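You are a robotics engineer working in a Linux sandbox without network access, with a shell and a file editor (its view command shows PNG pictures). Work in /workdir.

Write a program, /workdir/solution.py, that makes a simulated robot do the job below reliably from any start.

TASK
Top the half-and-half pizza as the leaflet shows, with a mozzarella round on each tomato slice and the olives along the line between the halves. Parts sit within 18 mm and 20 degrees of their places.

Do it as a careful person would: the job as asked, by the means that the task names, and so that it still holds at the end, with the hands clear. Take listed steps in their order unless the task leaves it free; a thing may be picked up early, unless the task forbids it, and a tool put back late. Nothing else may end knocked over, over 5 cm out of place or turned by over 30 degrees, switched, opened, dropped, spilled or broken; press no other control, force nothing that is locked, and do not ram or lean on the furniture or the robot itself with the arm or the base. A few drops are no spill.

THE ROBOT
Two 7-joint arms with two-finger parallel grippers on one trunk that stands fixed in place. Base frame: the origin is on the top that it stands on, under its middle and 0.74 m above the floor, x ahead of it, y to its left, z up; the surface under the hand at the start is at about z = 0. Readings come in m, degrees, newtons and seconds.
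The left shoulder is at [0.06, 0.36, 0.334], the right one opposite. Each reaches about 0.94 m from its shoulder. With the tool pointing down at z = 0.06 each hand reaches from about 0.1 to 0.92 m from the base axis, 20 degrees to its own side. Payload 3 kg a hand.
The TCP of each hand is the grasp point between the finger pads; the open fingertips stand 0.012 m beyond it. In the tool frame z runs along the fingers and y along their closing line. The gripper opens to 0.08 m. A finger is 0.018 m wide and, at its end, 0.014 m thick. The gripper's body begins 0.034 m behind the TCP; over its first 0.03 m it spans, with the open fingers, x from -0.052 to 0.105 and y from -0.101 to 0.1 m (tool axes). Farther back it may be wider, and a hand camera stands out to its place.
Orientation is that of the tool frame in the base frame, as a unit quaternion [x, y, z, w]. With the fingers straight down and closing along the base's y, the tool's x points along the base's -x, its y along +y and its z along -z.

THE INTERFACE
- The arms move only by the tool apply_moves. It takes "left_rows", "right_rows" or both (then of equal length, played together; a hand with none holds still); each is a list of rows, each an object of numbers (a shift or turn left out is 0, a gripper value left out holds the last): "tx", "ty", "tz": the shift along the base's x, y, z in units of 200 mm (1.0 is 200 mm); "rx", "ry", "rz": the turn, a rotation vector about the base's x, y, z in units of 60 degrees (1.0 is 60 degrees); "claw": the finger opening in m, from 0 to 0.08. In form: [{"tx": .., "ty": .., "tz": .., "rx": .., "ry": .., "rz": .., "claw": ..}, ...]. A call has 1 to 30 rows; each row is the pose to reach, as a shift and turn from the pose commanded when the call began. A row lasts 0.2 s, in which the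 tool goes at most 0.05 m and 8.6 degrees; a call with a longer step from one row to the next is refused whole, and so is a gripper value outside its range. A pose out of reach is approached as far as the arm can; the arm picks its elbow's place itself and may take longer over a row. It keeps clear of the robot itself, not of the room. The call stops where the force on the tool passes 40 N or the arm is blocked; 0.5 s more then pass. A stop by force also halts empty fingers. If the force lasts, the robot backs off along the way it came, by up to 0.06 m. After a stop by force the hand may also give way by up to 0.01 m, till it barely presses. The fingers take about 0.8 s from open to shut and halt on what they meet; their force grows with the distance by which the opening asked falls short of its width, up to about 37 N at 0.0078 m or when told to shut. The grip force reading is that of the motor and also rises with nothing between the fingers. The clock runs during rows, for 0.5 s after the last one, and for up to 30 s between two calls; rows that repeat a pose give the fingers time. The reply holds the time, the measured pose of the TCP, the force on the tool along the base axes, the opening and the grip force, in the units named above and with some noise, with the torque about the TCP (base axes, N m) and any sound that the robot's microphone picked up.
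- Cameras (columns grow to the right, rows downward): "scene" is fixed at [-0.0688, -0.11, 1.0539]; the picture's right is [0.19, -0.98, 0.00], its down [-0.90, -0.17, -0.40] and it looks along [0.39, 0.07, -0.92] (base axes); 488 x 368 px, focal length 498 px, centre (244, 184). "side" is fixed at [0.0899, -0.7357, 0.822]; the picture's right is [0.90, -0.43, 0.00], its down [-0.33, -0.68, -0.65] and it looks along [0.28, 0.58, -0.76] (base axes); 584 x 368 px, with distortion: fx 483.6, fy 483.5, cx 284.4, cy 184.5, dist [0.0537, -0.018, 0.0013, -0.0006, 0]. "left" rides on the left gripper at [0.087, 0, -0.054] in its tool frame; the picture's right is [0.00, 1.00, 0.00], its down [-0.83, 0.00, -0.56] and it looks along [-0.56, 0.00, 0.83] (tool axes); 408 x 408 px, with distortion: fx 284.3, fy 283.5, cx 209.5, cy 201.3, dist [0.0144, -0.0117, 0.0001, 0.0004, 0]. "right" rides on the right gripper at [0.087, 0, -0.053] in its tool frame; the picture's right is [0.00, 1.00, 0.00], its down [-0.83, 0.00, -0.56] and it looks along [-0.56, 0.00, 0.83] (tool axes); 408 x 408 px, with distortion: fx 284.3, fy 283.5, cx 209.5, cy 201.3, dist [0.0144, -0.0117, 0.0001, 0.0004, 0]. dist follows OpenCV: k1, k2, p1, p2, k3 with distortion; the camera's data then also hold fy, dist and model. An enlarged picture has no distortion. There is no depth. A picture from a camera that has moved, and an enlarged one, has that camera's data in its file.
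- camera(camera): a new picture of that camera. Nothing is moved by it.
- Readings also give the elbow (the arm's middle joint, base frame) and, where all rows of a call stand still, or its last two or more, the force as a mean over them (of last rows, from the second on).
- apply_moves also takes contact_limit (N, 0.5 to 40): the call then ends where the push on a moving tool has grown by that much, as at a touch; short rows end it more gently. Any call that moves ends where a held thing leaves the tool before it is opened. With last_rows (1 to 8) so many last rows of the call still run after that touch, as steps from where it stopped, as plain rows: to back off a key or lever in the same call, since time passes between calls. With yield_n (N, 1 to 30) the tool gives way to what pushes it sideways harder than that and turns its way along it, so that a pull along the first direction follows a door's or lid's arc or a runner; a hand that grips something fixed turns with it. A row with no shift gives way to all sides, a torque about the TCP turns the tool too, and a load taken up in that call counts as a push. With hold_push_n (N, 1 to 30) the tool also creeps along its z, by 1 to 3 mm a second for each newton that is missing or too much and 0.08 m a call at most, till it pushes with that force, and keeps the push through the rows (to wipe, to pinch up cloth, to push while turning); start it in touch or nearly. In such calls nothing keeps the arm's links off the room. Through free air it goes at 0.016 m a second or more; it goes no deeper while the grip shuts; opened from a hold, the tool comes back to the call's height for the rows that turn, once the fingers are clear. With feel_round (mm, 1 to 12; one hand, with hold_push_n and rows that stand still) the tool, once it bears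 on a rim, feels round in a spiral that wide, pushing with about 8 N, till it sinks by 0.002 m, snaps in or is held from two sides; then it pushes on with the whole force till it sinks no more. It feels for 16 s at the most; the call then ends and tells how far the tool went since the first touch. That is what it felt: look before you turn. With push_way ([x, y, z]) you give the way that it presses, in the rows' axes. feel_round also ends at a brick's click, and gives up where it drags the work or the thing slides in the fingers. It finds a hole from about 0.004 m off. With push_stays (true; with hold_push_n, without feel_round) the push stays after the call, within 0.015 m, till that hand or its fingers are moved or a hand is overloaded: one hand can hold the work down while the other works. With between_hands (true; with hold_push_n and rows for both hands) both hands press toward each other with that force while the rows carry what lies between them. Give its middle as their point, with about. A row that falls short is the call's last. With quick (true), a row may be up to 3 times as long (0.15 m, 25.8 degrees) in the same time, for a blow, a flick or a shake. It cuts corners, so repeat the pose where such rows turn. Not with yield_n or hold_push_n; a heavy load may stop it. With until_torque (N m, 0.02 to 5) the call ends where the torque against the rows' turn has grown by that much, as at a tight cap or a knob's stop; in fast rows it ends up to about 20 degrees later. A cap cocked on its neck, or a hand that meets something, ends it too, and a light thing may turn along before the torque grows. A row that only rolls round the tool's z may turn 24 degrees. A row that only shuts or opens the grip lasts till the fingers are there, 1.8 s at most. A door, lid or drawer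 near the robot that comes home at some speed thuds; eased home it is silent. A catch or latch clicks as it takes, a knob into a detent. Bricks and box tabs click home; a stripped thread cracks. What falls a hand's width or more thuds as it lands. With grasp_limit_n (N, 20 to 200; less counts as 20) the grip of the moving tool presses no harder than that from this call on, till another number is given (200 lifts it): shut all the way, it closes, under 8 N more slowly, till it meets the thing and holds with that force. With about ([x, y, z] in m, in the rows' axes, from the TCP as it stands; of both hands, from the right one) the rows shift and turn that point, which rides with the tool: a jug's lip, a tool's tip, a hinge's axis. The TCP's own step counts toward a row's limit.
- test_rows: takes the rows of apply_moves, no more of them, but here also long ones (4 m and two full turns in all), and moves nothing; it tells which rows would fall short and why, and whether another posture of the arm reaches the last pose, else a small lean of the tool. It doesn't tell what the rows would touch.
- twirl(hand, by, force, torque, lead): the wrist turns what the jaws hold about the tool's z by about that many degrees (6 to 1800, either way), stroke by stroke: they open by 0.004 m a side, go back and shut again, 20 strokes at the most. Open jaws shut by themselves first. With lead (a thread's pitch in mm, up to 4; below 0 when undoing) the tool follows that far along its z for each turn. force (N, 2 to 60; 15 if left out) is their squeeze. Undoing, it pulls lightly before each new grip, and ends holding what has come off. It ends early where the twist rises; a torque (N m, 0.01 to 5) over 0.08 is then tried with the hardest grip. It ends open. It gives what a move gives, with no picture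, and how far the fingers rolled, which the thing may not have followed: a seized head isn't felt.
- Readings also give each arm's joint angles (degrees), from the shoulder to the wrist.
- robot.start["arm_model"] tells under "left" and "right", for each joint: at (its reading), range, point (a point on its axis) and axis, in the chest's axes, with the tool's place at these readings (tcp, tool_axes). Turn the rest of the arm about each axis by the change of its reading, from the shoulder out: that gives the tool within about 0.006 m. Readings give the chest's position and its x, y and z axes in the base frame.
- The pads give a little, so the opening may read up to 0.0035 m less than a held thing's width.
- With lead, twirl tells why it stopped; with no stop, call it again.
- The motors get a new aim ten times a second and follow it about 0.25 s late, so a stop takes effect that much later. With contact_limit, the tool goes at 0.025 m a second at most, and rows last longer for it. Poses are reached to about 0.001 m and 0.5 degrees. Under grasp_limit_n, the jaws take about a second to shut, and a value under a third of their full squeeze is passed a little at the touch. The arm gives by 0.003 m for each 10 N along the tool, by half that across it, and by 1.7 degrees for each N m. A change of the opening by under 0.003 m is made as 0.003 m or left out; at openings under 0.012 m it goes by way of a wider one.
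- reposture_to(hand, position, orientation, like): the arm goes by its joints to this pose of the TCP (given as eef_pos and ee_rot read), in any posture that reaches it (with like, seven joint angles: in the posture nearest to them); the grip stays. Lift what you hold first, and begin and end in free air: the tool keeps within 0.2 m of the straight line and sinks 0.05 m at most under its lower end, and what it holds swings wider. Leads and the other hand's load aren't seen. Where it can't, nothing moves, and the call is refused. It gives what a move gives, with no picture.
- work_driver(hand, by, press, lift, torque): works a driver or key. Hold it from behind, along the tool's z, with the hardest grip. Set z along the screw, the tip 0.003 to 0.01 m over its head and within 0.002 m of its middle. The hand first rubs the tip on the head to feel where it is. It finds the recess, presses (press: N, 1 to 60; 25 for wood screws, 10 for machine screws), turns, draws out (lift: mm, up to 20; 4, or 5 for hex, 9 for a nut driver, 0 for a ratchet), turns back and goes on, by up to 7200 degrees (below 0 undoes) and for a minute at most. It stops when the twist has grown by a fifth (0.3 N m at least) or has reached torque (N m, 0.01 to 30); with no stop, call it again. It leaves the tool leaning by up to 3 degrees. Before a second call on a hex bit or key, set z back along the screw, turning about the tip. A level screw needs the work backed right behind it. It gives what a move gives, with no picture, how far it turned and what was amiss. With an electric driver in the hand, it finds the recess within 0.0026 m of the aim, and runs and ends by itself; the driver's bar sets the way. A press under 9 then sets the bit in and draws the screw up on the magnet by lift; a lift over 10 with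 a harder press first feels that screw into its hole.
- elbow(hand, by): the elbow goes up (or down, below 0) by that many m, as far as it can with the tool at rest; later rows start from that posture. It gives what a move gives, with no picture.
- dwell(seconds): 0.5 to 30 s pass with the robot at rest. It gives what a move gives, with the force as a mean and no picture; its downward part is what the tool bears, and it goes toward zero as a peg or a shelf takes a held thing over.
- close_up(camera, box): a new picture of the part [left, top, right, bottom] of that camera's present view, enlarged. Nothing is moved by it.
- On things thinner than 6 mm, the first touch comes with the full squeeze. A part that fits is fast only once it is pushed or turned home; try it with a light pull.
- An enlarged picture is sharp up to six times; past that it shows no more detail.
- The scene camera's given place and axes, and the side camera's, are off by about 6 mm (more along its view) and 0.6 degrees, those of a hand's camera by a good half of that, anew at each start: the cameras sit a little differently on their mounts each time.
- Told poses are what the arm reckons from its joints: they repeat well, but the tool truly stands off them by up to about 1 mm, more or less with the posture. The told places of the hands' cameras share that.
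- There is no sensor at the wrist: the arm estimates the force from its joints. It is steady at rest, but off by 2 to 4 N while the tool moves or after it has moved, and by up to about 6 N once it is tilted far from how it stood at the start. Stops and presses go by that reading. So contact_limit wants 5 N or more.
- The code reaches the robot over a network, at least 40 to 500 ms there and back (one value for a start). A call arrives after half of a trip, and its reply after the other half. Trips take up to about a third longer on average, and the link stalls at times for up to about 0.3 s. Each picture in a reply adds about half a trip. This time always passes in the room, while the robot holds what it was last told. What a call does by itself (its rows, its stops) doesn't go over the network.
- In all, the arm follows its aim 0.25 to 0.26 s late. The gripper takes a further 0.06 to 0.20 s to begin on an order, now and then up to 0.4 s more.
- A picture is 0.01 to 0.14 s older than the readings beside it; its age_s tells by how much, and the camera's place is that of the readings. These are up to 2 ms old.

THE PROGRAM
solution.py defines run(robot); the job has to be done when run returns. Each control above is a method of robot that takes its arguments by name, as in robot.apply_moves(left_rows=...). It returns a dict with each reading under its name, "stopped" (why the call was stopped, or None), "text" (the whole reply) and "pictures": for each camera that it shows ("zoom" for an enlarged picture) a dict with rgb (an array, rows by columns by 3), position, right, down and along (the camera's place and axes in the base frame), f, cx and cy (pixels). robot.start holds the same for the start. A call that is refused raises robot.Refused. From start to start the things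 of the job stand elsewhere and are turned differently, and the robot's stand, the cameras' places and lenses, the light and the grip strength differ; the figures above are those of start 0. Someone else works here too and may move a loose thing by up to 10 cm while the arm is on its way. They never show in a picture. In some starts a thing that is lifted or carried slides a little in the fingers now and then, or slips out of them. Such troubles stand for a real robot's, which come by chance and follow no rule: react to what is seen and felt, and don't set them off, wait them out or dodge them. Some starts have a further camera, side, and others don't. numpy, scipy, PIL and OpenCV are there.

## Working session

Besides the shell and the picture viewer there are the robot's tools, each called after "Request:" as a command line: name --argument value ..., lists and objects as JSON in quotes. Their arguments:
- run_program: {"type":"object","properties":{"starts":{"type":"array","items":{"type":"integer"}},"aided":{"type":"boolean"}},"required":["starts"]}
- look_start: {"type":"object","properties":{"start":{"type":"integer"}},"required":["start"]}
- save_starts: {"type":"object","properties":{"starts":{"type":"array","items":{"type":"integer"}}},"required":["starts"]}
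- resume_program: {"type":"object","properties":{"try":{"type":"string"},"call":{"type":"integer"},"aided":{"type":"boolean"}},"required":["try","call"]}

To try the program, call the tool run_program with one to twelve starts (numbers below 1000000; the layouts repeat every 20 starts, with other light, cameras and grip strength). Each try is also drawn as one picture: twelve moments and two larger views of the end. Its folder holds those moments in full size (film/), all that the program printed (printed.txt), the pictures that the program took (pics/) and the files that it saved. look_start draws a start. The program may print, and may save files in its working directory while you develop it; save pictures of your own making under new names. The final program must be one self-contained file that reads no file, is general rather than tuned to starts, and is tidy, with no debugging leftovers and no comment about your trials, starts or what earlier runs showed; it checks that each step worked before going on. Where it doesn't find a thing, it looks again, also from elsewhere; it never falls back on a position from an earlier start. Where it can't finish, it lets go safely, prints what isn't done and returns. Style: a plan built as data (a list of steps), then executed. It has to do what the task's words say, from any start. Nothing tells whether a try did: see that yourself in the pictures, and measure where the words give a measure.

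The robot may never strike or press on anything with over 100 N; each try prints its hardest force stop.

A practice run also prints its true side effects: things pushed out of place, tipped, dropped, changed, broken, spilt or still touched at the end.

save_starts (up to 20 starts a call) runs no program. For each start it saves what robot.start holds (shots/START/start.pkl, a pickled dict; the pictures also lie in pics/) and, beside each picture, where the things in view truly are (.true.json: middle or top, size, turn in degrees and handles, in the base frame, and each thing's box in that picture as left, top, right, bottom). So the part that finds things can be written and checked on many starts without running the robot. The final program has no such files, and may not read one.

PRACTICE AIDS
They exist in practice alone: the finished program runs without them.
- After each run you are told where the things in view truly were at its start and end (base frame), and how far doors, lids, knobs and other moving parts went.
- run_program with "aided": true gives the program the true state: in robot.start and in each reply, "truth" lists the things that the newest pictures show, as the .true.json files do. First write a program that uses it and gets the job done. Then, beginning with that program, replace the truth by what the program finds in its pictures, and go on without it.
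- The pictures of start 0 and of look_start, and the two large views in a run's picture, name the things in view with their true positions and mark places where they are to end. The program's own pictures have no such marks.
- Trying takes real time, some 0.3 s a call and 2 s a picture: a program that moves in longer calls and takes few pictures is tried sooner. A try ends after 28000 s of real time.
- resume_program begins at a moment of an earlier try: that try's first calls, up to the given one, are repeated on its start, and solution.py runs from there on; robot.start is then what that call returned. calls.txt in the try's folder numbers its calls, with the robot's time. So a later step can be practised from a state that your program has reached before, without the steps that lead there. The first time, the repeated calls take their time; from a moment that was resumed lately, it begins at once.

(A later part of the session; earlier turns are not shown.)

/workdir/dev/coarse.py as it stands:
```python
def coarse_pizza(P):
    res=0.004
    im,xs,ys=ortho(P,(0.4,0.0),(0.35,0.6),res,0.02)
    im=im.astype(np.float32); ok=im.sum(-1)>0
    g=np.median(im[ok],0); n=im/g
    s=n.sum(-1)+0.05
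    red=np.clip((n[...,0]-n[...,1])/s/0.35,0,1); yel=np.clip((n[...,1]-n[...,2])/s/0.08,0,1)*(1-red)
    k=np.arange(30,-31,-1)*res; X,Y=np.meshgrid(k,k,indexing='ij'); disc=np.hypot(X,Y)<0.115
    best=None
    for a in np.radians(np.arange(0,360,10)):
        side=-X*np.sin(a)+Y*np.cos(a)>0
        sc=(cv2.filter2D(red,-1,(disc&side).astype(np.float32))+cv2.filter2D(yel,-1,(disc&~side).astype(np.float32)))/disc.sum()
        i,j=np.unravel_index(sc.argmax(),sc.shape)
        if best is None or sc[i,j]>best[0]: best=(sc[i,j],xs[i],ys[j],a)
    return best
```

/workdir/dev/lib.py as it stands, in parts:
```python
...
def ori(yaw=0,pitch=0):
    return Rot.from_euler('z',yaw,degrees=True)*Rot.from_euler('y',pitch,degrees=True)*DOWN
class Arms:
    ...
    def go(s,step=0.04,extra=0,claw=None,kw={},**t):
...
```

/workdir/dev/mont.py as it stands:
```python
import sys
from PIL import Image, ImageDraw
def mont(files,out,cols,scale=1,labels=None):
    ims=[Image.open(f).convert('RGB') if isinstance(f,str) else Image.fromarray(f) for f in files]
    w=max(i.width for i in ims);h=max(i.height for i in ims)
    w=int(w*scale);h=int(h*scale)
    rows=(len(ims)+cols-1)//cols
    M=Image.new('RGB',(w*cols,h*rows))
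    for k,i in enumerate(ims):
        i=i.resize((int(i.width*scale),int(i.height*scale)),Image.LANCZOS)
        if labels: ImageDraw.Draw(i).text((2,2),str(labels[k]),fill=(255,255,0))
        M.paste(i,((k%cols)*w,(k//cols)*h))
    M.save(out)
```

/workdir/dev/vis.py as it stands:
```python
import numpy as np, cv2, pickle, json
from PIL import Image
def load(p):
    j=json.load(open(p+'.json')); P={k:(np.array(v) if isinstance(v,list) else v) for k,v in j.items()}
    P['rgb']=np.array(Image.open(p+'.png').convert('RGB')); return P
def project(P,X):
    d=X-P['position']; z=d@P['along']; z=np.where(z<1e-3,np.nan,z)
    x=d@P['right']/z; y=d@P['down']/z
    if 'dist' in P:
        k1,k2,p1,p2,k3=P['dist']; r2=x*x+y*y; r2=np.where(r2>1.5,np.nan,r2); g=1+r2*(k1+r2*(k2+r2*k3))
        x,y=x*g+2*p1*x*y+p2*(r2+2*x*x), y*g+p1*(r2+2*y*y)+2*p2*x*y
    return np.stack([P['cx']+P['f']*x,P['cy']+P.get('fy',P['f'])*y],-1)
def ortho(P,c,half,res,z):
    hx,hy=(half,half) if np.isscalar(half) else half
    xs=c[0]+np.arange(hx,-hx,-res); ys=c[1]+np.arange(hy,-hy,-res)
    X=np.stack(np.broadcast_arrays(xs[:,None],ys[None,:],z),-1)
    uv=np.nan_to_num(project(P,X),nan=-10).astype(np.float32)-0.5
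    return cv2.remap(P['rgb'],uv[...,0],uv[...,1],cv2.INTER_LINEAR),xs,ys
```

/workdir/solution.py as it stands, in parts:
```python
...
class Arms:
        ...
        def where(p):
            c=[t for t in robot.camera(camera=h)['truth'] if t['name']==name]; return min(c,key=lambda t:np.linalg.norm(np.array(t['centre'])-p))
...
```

View /workdir/dev/m1.png

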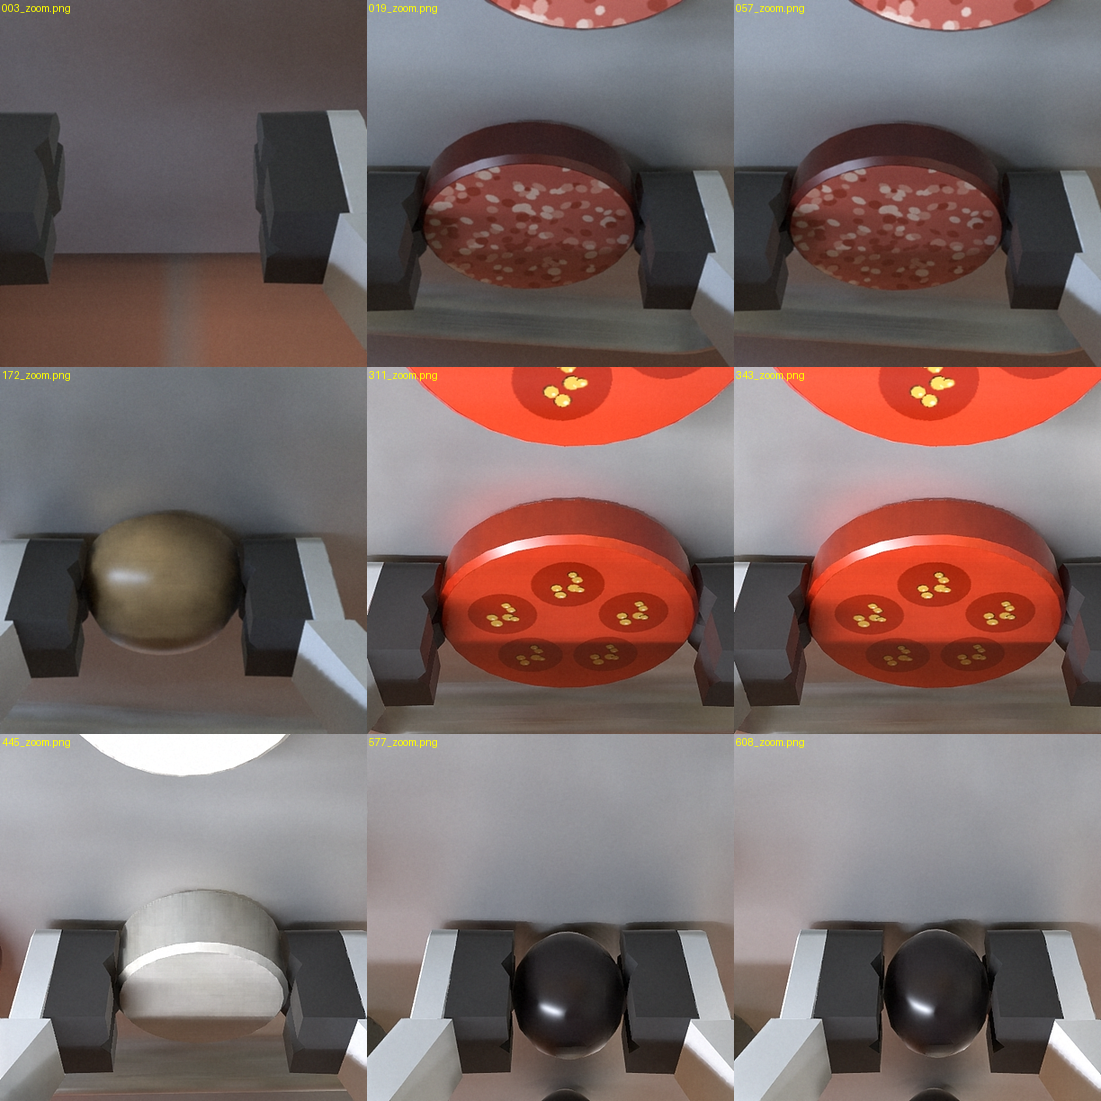

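```bash
cd /workdir; ls shots/0 shots/0/pics; python3 - <<'EOF'
import json,glob,numpy as np,pickle,sys
sys.path.insert(0,'dev')
from coarse import coarse_pizza
for s in range(20):
    S=pickle.load(open(f'shots/{s}/start.pkl','rb'))
    T={}
    for f in glob.glob(f'shots/{s}/**/*.true.json',recursive=True):
        j=json.load(open(f)); j=j['things'] if isinstance(j,dict) else j
        for t in j: T[tuple(t['centre'])]=t['name']
    sc,x,y,a=coarse_pizza(S['pictures']['scene'])
    out=[]
    for c,n in T.items():
        b=np.array([0.06,0.36*np.sign(c[1]-y)]); d=np.array(c[:2])-b; r=np.hypot(*d)
        if r<0.27: out.append('%s r%.3f az%d (%.2f,%.2f)'%(n[:4],r,np.degrees(np.arctan2(d[1],d[0])),c[0],c[1]))
    print(s,'pz %.2f %.2f'%(x,y),len(T),'; '.join(out))
print(S['arm_model']['left'])
EOF
```

```text
shots/0:
pics
start.pkl

shots/0/pics:
000_left.json
000_left.png
000_left.true.json
000_right.json
000_right.png
000_right.true.json
000_scene.json
000_scene.png
000_scene.true.json
000_side.json
000_side.png
000_side.true.jsonTraceback (most recent call last):
  File "<stdin>", line 10, in <module>
  File "/workdir/dev/coarse.py", line 3, in coarse_pizza
    im,xs,ys=ortho(P,(0.4,0.0),(0.35,0.6),res,0.02)
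             ^^^^^
NameError: name 'ortho' is not defined
```

```bash
cd /workdir; sed -i '1i from vis import *' dev/coarse.py; python3 - <<'EOF'
import json,glob,numpy as np,pickle,sys
sys.path.insert(0,'dev')
from coarse import coarse_pizza
for s in range(20):
    S=pickle.load(open(f'shots/{s}/start.pkl','rb'))
    T={}
    for f in glob.glob(f'shots/{s}/**/*.true.json',recursive=True):
        j=json.load(open(f)); j=j['things'] if isinstance(j,dict) else j
        for t in j: T[tuple(t['centre'])]=t['name']
    sc,x,y,a=coarse_pizza(S['pictures']['scene'])
    out=[]
    for c,n in T.items():
        b=np.array([0.06,0.36*np.sign(c[1]-y)]); d=np.array(c[:2])-b; r=np.hypot(*d)
        if r<0.27: out.append('%s r%.3f az%d'%(n[:3],r,np.degrees(np.arctan2(d[1],d[0]))))
    print(s,'pz %.2f %.2f'%(x,y),len(T),'; '.join(out))
print(S['arm_model']['left']); print(S['chest position'],S['left_eef_pos'])
EOF
```

```text
0 pz 0.38 -0.09 16 cal r0.196 az-22; cal r0.257 az-16; moz r0.268 az-3
1 pz 0.32 0.02 16 cal r0.192 az6; cal r0.256 az3; mus r0.215 az-20; tom r0.206 az-4; tom r0.266 az-2; moz r0.205 az12; moz r0.267 az10; bla r0.248 az23
2 pz 0.38 0.01 16 cal r0.243 az5; tom r0.214 az-1; moz r0.225 az14
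3 pz 0.39 0.22 16 mus r0.240 az26; tom r0.221 az53; moz r0.263 az64
4 pz 0.38 0.19 16 cal r0.260 az47; mus r0.264 az24; tom r0.222 az61; tom r0.265 az50
5 pz 0.38 0.12 16 cal r0.227 az32; mus r0.206 az6; tom r0.168 az45; tom r0.217 az33; tom r0.268 az26; moz r0.217 az56; moz r0.255 az44
6 pz 0.39 0.10 16 mus r0.255 az12; tom r0.157 az41; tom r0.210 az31; tom r0.263 az25; moz r0.202 az55; moz r0.245 az43; bla r0.264 az57
7 pz 0.39 -0.00 16 cal r0.192 az-4; cal r0.254 az0; mus r0.256 az-24; tom r0.252 az-2; moz r0.244 az11
8 pz 0.37 -0.09 16 cal r0.193 az-28; cal r0.244 az-18; moz r0.256 az-11
9 pz 0.39 -0.09 16 cal r0.188 az-24; cal r0.248 az-17; mus r0.264 az-41; moz r0.242 az-22; bla r0.236 az-7
10 pz 0.39 -0.09 16 cal r0.178 az-25; cal r0.239 az-20; mus r0.248 az-45; tom r0.254 az-17; moz r0.256 az-3
11 pz 0.32 0.00 16 cal r0.162 az2; cal r0.227 az1; mus r0.209 az-26; tom r0.181 az-3; tom r0.242 az-2; moz r0.189 az15; moz r0.249 az10; bla r0.238 az25
12 pz 0.39 0.02 16 cal r0.215 az2; mus r0.262 az-19; tom r0.265 az-2; moz r0.266 az11
13 pz 0.39 -0.09 16 cal r0.151 az-34; cal r0.210 az-25; cal r0.266 az-20; mus r0.232 az-52; tom r0.178 az-25; tom r0.239 az-22; moz r0.177 az-5; moz r0.239 az-8; bla r0.222 az6
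14 pz 0.38 0.01 16 cal r0.204 az12; cal r0.263 az5; mus r0.204 az-15; tom r0.248 az-2; moz r0.261 az11
15 pz 0.37 -0.10 16 cal r0.165 az-40; cal r0.208 az-25; cal r0.257 az-16; mus r0.262 az-47; tom r0.252 az-18; moz r0.240 az-3
16 pz 0.38 -0.05 16 cal r0.266 az0; tom r0.256 az-9; moz r0.250 az4
17 pz 0.39 -0.10 16 cal r0.216 az-32; cal r0.254 az-20; tom r0.165 az-31; tom r0.222 az-24; moz r0.152 az-9; moz r0.215 az-9; bla r0.191 az7
18 pz 0.38 -0.09 16 cal r0.147 az-38; cal r0.199 az-24; cal r0.252 az-18; mus r0.240 az-50; tom r0.206 az-26; tom r0.263 az-21; moz r0.191 az-9; moz r0.253 az-8; bla r0.224 az4
19 pz 0.39 0.02 16 cal r0.207 az9; cal r0.269 az5; mus r0.227 az-17; tom r0.147 az7; tom r0.208 az6; tom r0.267 az5; moz r0.165 az29; moz r0.222 az21; bla r0.221 az37
{'at': [-1.64, -6.56, 18.73, 138.46, 2.87, 47.78, 15.04], 'range': [[-164.0, 164.0], [-99.0, 99.0], [-164.0, 164.0], [6.0, 174.0], [-164.0, 164.0], [-33.0, 179.0], [-209.0, 119.0]], 'point': [[0.06, 0.36, 0.0], [0.06, 0.36, 0.0], [0.0239, 0.359, 0.314], [0.1022, 0.3347, 0.3229], [0.4293, 0.2424, 0.126], [0.4293, 0.2424, 0.126], [0.5143, 0.2196, 0.019]], 'axis': [[0.0, 0.0, -1.0], [-0.0287, 0.9996, 0.0], [0.1143, 0.0033, -0.9934], [0.2917, 0.9558, 0.0367], [-0.7153, 0.1925, 0.6717], [0.2596, 0.9657, -0.0004], [-0.0002, 0.0004, 1.0]], 'slides': [False, False, False, False, False, False, False], 'tcp': [0.5143, 0.2195, -0.081], 'tool_axes': [[-1.0, 0.0002, -0.0002], [0.0002, 1.0, -0.0004], [0.0002, -0.0004, -1.0]]}
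[-0.0001, -0.0, 0.3341] [0.5143, 0.2197, 0.2529]
```

```bash
cd /workdir/dev; sed -n '/def run/,$p' ../runs/004_start0/solution.py; python3 -c "
from mont import mont
f=[f'../runs/004_start{s}/pics/005_right.png' for s in range(10)]+[f'../runs/004_start{s}/pics/009_right.png' for s in range(10)]
mont(f,'m1.png',5,0.75)"
```

```text
def run(robot):
    A=Arms(robot)
    _,x,y,a=coarse_pizza(robot.start['pictures']['scene'])
    print(x,y,a)
    A.go(left=([0.36,y+0.33,0.28],ori()),right=([0.36,y-0.33,0.28],ori()))
    A.go(left=([0.33,y+0.33,0.2],ori(0,25)),right=([0.33,y-0.33,0.2],ori(0,25)))
    robot.camera(camera='scene');robot.camera(camera='left');robot.camera(camera='right')
    A.go(left=([0.36,y+0.33,0.28],ori()),right=([x+0.05,y-0.1,0.25],ori(0,-15)))
    robot.close_up(camera='right',box=[50,30,370,330])
    A.go(right=([x,y,0.22],ori(0,25)))
    robot.camera(camera='right')Traceback (most recent call last):
  File "<string>", line 4, in <module>
    mont(f,'m1.png',5,0.75)
    ~~~~^^^^^^^^^^^^^^^^^^^
  File "/workdir/dev/mont.py", line 4, in mont
    ims=[Image.open(f).convert('RGB') if isinstance(f,str) else Image.fromarray(f) for f in files]
         ~~~~~~~~~~^^^
    fp = builtins.open(filename, "rb")
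FileNotFoundError: [Errno 2] No such file or directory: '../runs/004_start4/pics/005_right.png'
```

View /workdir/dev/m1.png

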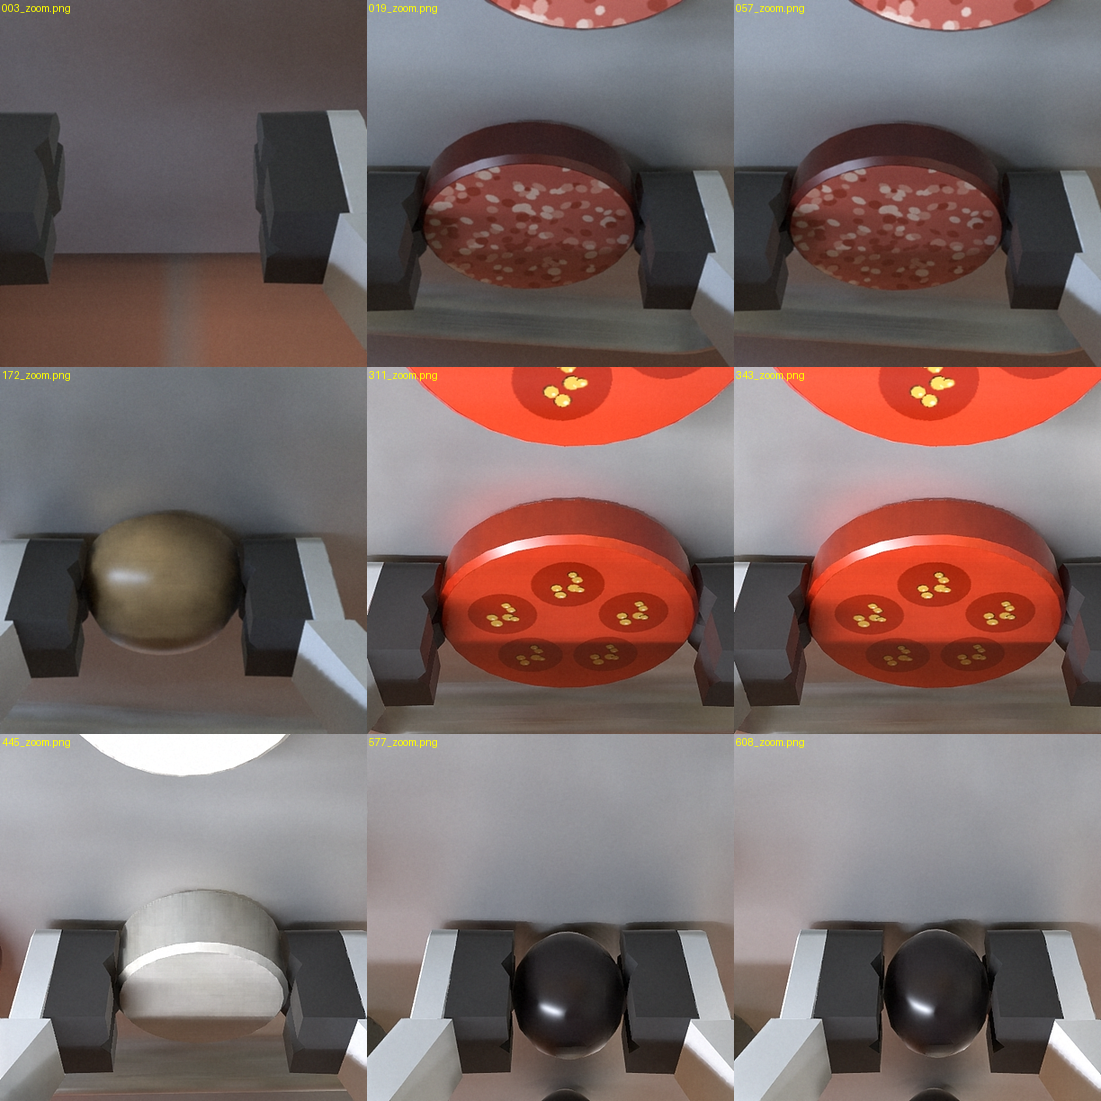

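```bash
cd /workdir/dev; python3 -c "
from mont import mont
import glob
F=[sorted(glob.glob(f'../runs/004_start{s}/pics/*_right.png')) for s in range(10)]
f=[x[1] for x in F]+[x[-1] for x in F]
mont(f,'m1.png',5,0.75)"
```

```text
(no output)
```

View /workdir/dev/m1.png

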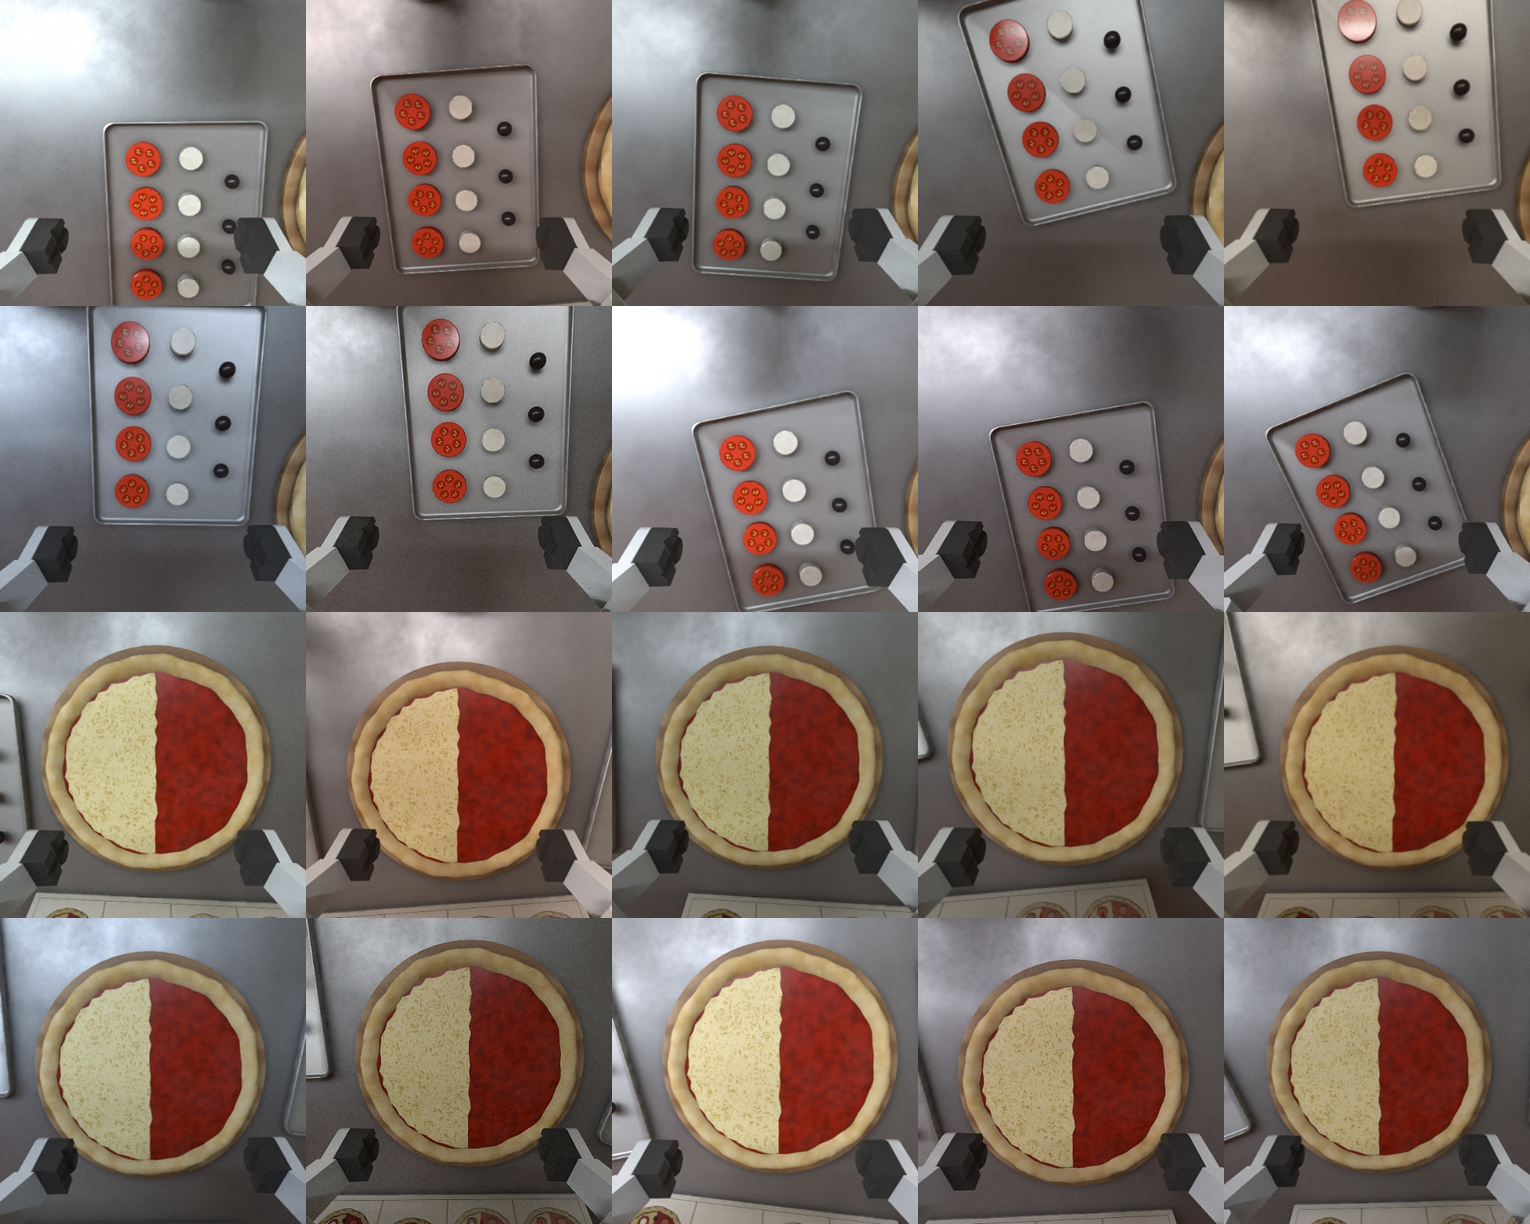

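```bash
cd /workdir; cp dev/lib.py solution.py; cat >> solution.py <<'EOF'
def run(robot):
    import re
    A=Arms(robot); out=[]
    x,y=0.3797,-0.0897
    A.go(left=([0.40,0.36,0.12],ori(0,0)),right=([0.42,-0.3,0.15],ori(0)))
    h='right'
    A.go(right=([0.42,-0.3,0.15],ori(0)),claw=0.0,extra=5)
    def probe(p,R,z0,z1):
        A.go(right=([p[0],p[1],z0+0.012],R),extra=1)
        r=A.go(right=([p[0],p[1],z1+0.012],R),step=0.001,kw=dict(contact_limit=5))
        s='%.1f(%.0fN)'%((r['right_eef_pos'][2]-0.012)*1000,r['right_force'][2])
        A.go(right=([p[0],p[1],z0+0.012],R))
        return s
    A.go(right=([x,y-0.09,0.08],ori(0)))
    out.append('crust, outer face at r: '+' '.join('%d:%s'%(r,probe((x,y-r/1000+0.014),ori(0),0.044,0.016)) for r in (90,112,116,120,124,128,132,136,142,150)))
    out.append('crust from outside, inner face at r: '+' '.join('%d:%s'%(r,probe((x,y-r/1000-0.014),ori(0),0.04,0.011)) for r in (140,144,148,152)))
    A.go(right=([x,y,0.08],ori(0)))
    out.append('sauce side: '+' '.join('%d:%s'%(r,probe((x,y+r/1000-0.014),ori(0),0.044,0.016)) for r in (60,116,120,124,128,132)))
    A.go(right=([x,y,0.08],ori(0)))
    A.go(right=([0.42,-0.3,0.08],ori(0)))
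    out.append('tray: '+' '.join('%d:%s'%(r,probe((0.395,-r/1000),ori(0),0.026,-0.002)) for r in (250,260,270,280,290,300,310)))
    A.go(right=([0.42,-0.4,0.15],ori(0)),claw=0.08,extra=3)
    out.append('width %s'%A.last['right_gripper_width'])
    def test(h,poses):
        rows=[]
        for p,R in poses:
            d=np.array(p)-A.cmd[h][0]; w=(R*A.cmd[h][1].inv()).as_rotvec(degrees=True)
            rows.append(dict(zip(('tx','ty','tz','rx','ry','rz'),map(float,np.r_[d/.2,w/60]))))
        return robot.test_rows(**{h+'_rows':rows})['text']
    A.go(left=([0.40,0.36,0.06],ori(0,0)),claw=0.05,extra=2)
    for az in (-40,0,40):
      for tilt in (20,25,30,35,40):
        s='az %d tilt %d: '%(az,tilt)
        for dy in (-75,-60,-45,-30,0,30,45,60,75):
            rs=np.arange(0.25,0.105,-0.005)
            t=test('left',[([0.06+r*np.cos(np.radians(az)),0.36+r*np.sin(np.radians(az)),0.021],ori(az+dy,tilt)) for r in rs[:29]])
            m=re.search(r'\(row (\d+): ([^;]*)',t)
            s+=' %d:%s'%(dy,'%d%s'%(round(rs[int(m.group(1))-1]*1000)+5,'j' if 'joint' in m.group(2) else 'b') if m else 'ok')
        out.append(s)
    open('log.txt','w').write('\n'.join(out))
EOF
```

```text
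(no output)
```

Request:
run_program --starts '[0]' --aided true

```text
start 0: the program ran to its end; ended at 232 s after 224 calls; force stops 5, the hardest at 40 N; side effects: none; picture: runs/014_start0/film.png
truly, at the start (base frame, m): calabresa slice middle [0.241, 0.284, 0.009], turned -168.0 degrees; calabresa slice middle [0.306, 0.287, 0.009], turned -107.0 degrees; calabresa slice middle [0.366, 0.29, 0.009], turned -92.0 degrees; calabresa slice middle [0.43, 0.295, 0.009], turned -121.0 degrees; mushroom cap middle [0.27, 0.187, 0.012], turned -157.0 degrees; mushroom cap middle [0.342, 0.189, 0.012], turned 16.0 degrees; mushroom cap middle [0.409, 0.192, 0.012], turned 34.0 degrees; tomato slice middle [0.329, -0.437, 0.009], turned 135.0 degrees; tomato slice middle [0.39, -0.434, 0.009], turned -159.0 degrees; tomato slice middle [0.449, -0.433, 0.009], turned -82.0 degrees; tomato slice middle [0.513, -0.434, 0.009], turned -109.0 degrees; mozzarella round middle [0.328, -0.375, 0.01], turned -68.0 degrees; mozzarella round middle [0.391, -0.375, 0.01], turned -149.0 degrees; mozzarella round middle [0.452, -0.375, 0.01], turned 73.0 degrees; mozzarella round middle [0.514, -0.375, 0.01], turned 2.0 degrees; black olive middle [0.358, -0.321, 0.014], turned -131.0 degrees
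truly, at the end (base frame, m): calabresa slice middle [0.241, 0.284, 0.009], turned -168.0 degrees; calabresa slice middle [0.306, 0.287, 0.009], turned -107.0 degrees; calabresa slice middle [0.366, 0.29, 0.009], turned -92.0 degrees; calabresa slice middle [0.43, 0.295, 0.009], turned -121.0 degrees; mushroom cap middle [0.27, 0.187, 0.012], turned -157.0 degrees; mushroom cap middle [0.342, 0.189, 0.012], turned 16.0 degrees; mushroom cap middle [0.409, 0.192, 0.012], turned 34.0 degrees; tomato slice middle [0.329, -0.437, 0.009], turned 135.0 degrees; tomato slice middle [0.39, -0.434, 0.009], turned -159.0 degrees; tomato slice middle [0.449, -0.433, 0.009], turned -82.0 degrees; tomato slice middle [0.513, -0.434, 0.009], turned -109.0 degrees; mozzarella round middle [0.328, -0.375, 0.01], turned -68.0 degrees; mozzarella round middle [0.391, -0.375, 0.01], turned -149.0 degrees; mozzarella round middle [0.452, -0.375, 0.01], turned 73.0 degrees; mozzarella round middle [0.514, -0.375, 0.01], turned 2.0 degrees; black olive middle [0.358, -0.321, 0.014], turned -131.0 degrees
```

```bash
cd /workdir; cat runs/014_start0/log.txt
```

```text
crust, outer face at r: 90:21.4(0N) 112:21.6(0N) 116:21.0(3N) 120:21.4(1N) 124:21.7(0N) 128:25.3(1N) 132:27.9(-0N) 136:28.9(1N) 142:29.1(3N) 150:27.9(2N)
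crust from outside, inner face at r: 140:27.7(-0N) 144:25.1(0N) 148:12.2(1N) 152:12.2(0N)
sauce side: 60:21.1(2N) 116:21.3(4N) 120:20.9(9N) 124:23.0(1N) 128:26.2(2N) 132:27.7(0N)
tray: 250:12.2(-0N) 260:12.4(1N) 270:12.3(2N) 280:12.5(-0N) 290:12.3(2N) 300:4.2(0N) 310:4.1(0N)
width 0.0798
az -40 tilt 20:  -75:195b -60:175j -45:170j -30:175b 0:185b 30:175b 45:170j 60:180b 75:195b
az -40 tilt 25:  -75:195b -60:180b -45:155j -30:170b 0:180b 30:170b 45:155j 60:170b 75:195b
az -40 tilt 30:  -75:190b -60:170b -45:150b -30:160b 0:165b 30:160b 45:150b 60:165b 75:190b
az -40 tilt 35:  -75:190b -60:165b -45:145b -30:150b 0:155b 30:155b 45:145b 60:165b 75:190b
az -40 tilt 40:  -75:185b -60:160b -45:140b -30:145b 0:145b 30:145b 45:140b 60:160b 75:185b
az 0 tilt 20:  -75:195b -60:185b -45:170j -30:170b 0:180b 30:175b 45:170j 60:175j 75:195b
az 0 tilt 25:  -75:195b -60:180b -45:155j -30:165b 0:170b 30:165b 45:155j 60:165j 75:190b
az 0 tilt 30:  -75:190b -60:170b -45:145b -30:160b 0:160b 30:160b 45:150b 60:160b 75:185b
az 0 tilt 35:  -75:190b -60:165b -45:145b -30:150b 0:150b 30:150b 45:145b 60:160b 75:185b
az 0 tilt 40:  -75:185b -60:160b -45:135b -30:140b 0:145b 30:145b 45:140b 60:155b 75:180b
az 40 tilt 20:  -75:190b -60:185b -45:170j -30:165j 0:175b 30:170b 45:170j 60:175j 75:185b
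az 40 tilt 25:  -75:190b -60:170b -45:155j -30:160b 0:165b 30:160b 45:155j 60:165j 75:185b
az 40 tilt 30:  -75:185b -60:165b -45:140b -30:150b 0:155b 30:155b 45:145b 60:155b 75:180b
az 40 tilt 35:  -75:185b -60:160b -45:135b -30:145b 0:145b 30:145b 45:140b 60:150b 75:180b
az 40 tilt 40:  -75:180b -60:160b -45:130b -30:135b 0:140b 30:140b 45:135b 60:145b 75:175b
```

```bash
cd /workdir; grep -v "apply_moves$" runs/014_start0/calls.txt | grep -v test_rows | head; cat runs/014_start0/printed.txt | sort | uniq -c | sort -rn | head -8 | cut -c1-250; cd dev; cat > leafplane.py <<'EOF'
from vis import *; from coarse import coarse_pizza
import glob
from scipy.optimize import minimize
def grid(P,q,py):
    d,yaw,lean=q
    u=np.array([-np.sin(yaw),np.cos(yaw),0]); v=np.array([np.sin(lean)*np.cos(yaw),np.sin(lean)*np.sin(yaw),np.cos(lean)])
    a,b=np.meshgrid(np.arange(0.15,-0.15,-0.002),np.arange(0.2,0.03,-0.002))
    X=np.array([d,py,0])+a[...,None]*u+b[...,None]*v
    uv=np.nan_to_num(project(P,X),nan=-10).astype(np.float32)-0.5
    g=cv2.cvtColor(P['rgb'],cv2.COLOR_RGB2GRAY).astype(np.float32)
    im=cv2.remap(g,uv[...,0],uv[...,1],cv2.INTER_LINEAR,borderValue=np.nan)
    return im
for s in range(10):
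    Z=load(glob.glob(f'../runs/004_start{s}/pics/*zoom.png')[0][:-4]); S=load(sorted(glob.glob(f'../runs/004_start{s}/pics/*scene.png'))[-1][:-4])
    _,px,py,_=coarse_pizza(S)
    def f(q):
        a,b=grid(Z,q,py),grid(S,q,py)
        ok=np.isfinite(a+b)
        if ok.mean()<0.2: return 1
        a=np.where(ok,a,np.nanmean(a));b=np.where(ok,b,np.nanmean(b))
        a=cv2.GaussianBlur(a,(0,0),1.5)-cv2.GaussianBlur(a,(0,0),8);b=cv2.GaussianBlur(b,(0,0),1.5)-cv2.GaussianBlur(b,(0,0),8)
        return -np.corrcoef(a[ok],b[ok])[0,1]
    c=sorted((f((px+d,np.radians(y),np.radians(l))),d,y,l) for d in np.arange(0.15,0.24,0.01) for y in (-8,-4,0,4,8) for l in range(10,61,5))[0]
    r=minimize(f,(px+c[1],np.radians(c[2]),np.radians(c[3])),method='Nelder-Mead')
    print(s,'ncc %.2f d %.3f yaw %.1f lean %.1f'%(-r.fun,r.x[0]-px,*np.degrees(r.x[1:])))
EOF
python3 leafplane.py
```

```text
0 ncc 0.83 d 0.196 yaw -4.8 lean 33.3
1 ncc 0.57 d 0.161 yaw 4.0 lean 39.0
2 ncc 0.82 d 0.196 yaw -5.4 lean 34.2
3 ncc 0.70 d 0.134 yaw 4.3 lean 30.4
4 ncc 0.36 d 0.156 yaw 0.0 lean 42.8
5 ncc 0.47 d 0.194 yaw -3.8 lean 45.9
6 ncc 0.35 d 0.196 yaw 0.0 lean 38.8
7 ncc 0.21 d 0.199 yaw -7.8 lean 36.2
8 ncc 0.78 d 0.191 yaw 0.0 lean 35.2
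9 ncc 0.81 d 0.226 yaw 0.0 lean 24.9
```

```bash
cd /workdir/dev; python3 -c "
from vis import *; from mont import mont; from coarse import coarse_pizza
import glob
ims=[]
for s in (1,2,5):
  S=load(sorted(glob.glob(f'../runs/004_start{s}/pics/*scene.png'))[0][:-4]); _,px,py,_=coarse_pizza(S)
  for h,sg in(('left',1),('right',-1)):
    P=load(sorted(glob.glob(f'../runs/004_start{s}/pics/*_{h}.png'))[1][:-4])
    im,xs,ys=ortho(P,(0.33,py+sg*0.32),0.19,0.001,0.012); im=im.copy(); im[::50,::4]=(0,255,0); im[::4,::50]=(0,255,0); ims.append(im)
mont(ims[0::2]+ims[1::2],'m1.png',3,1.2)"
```

```text
(no output)
```

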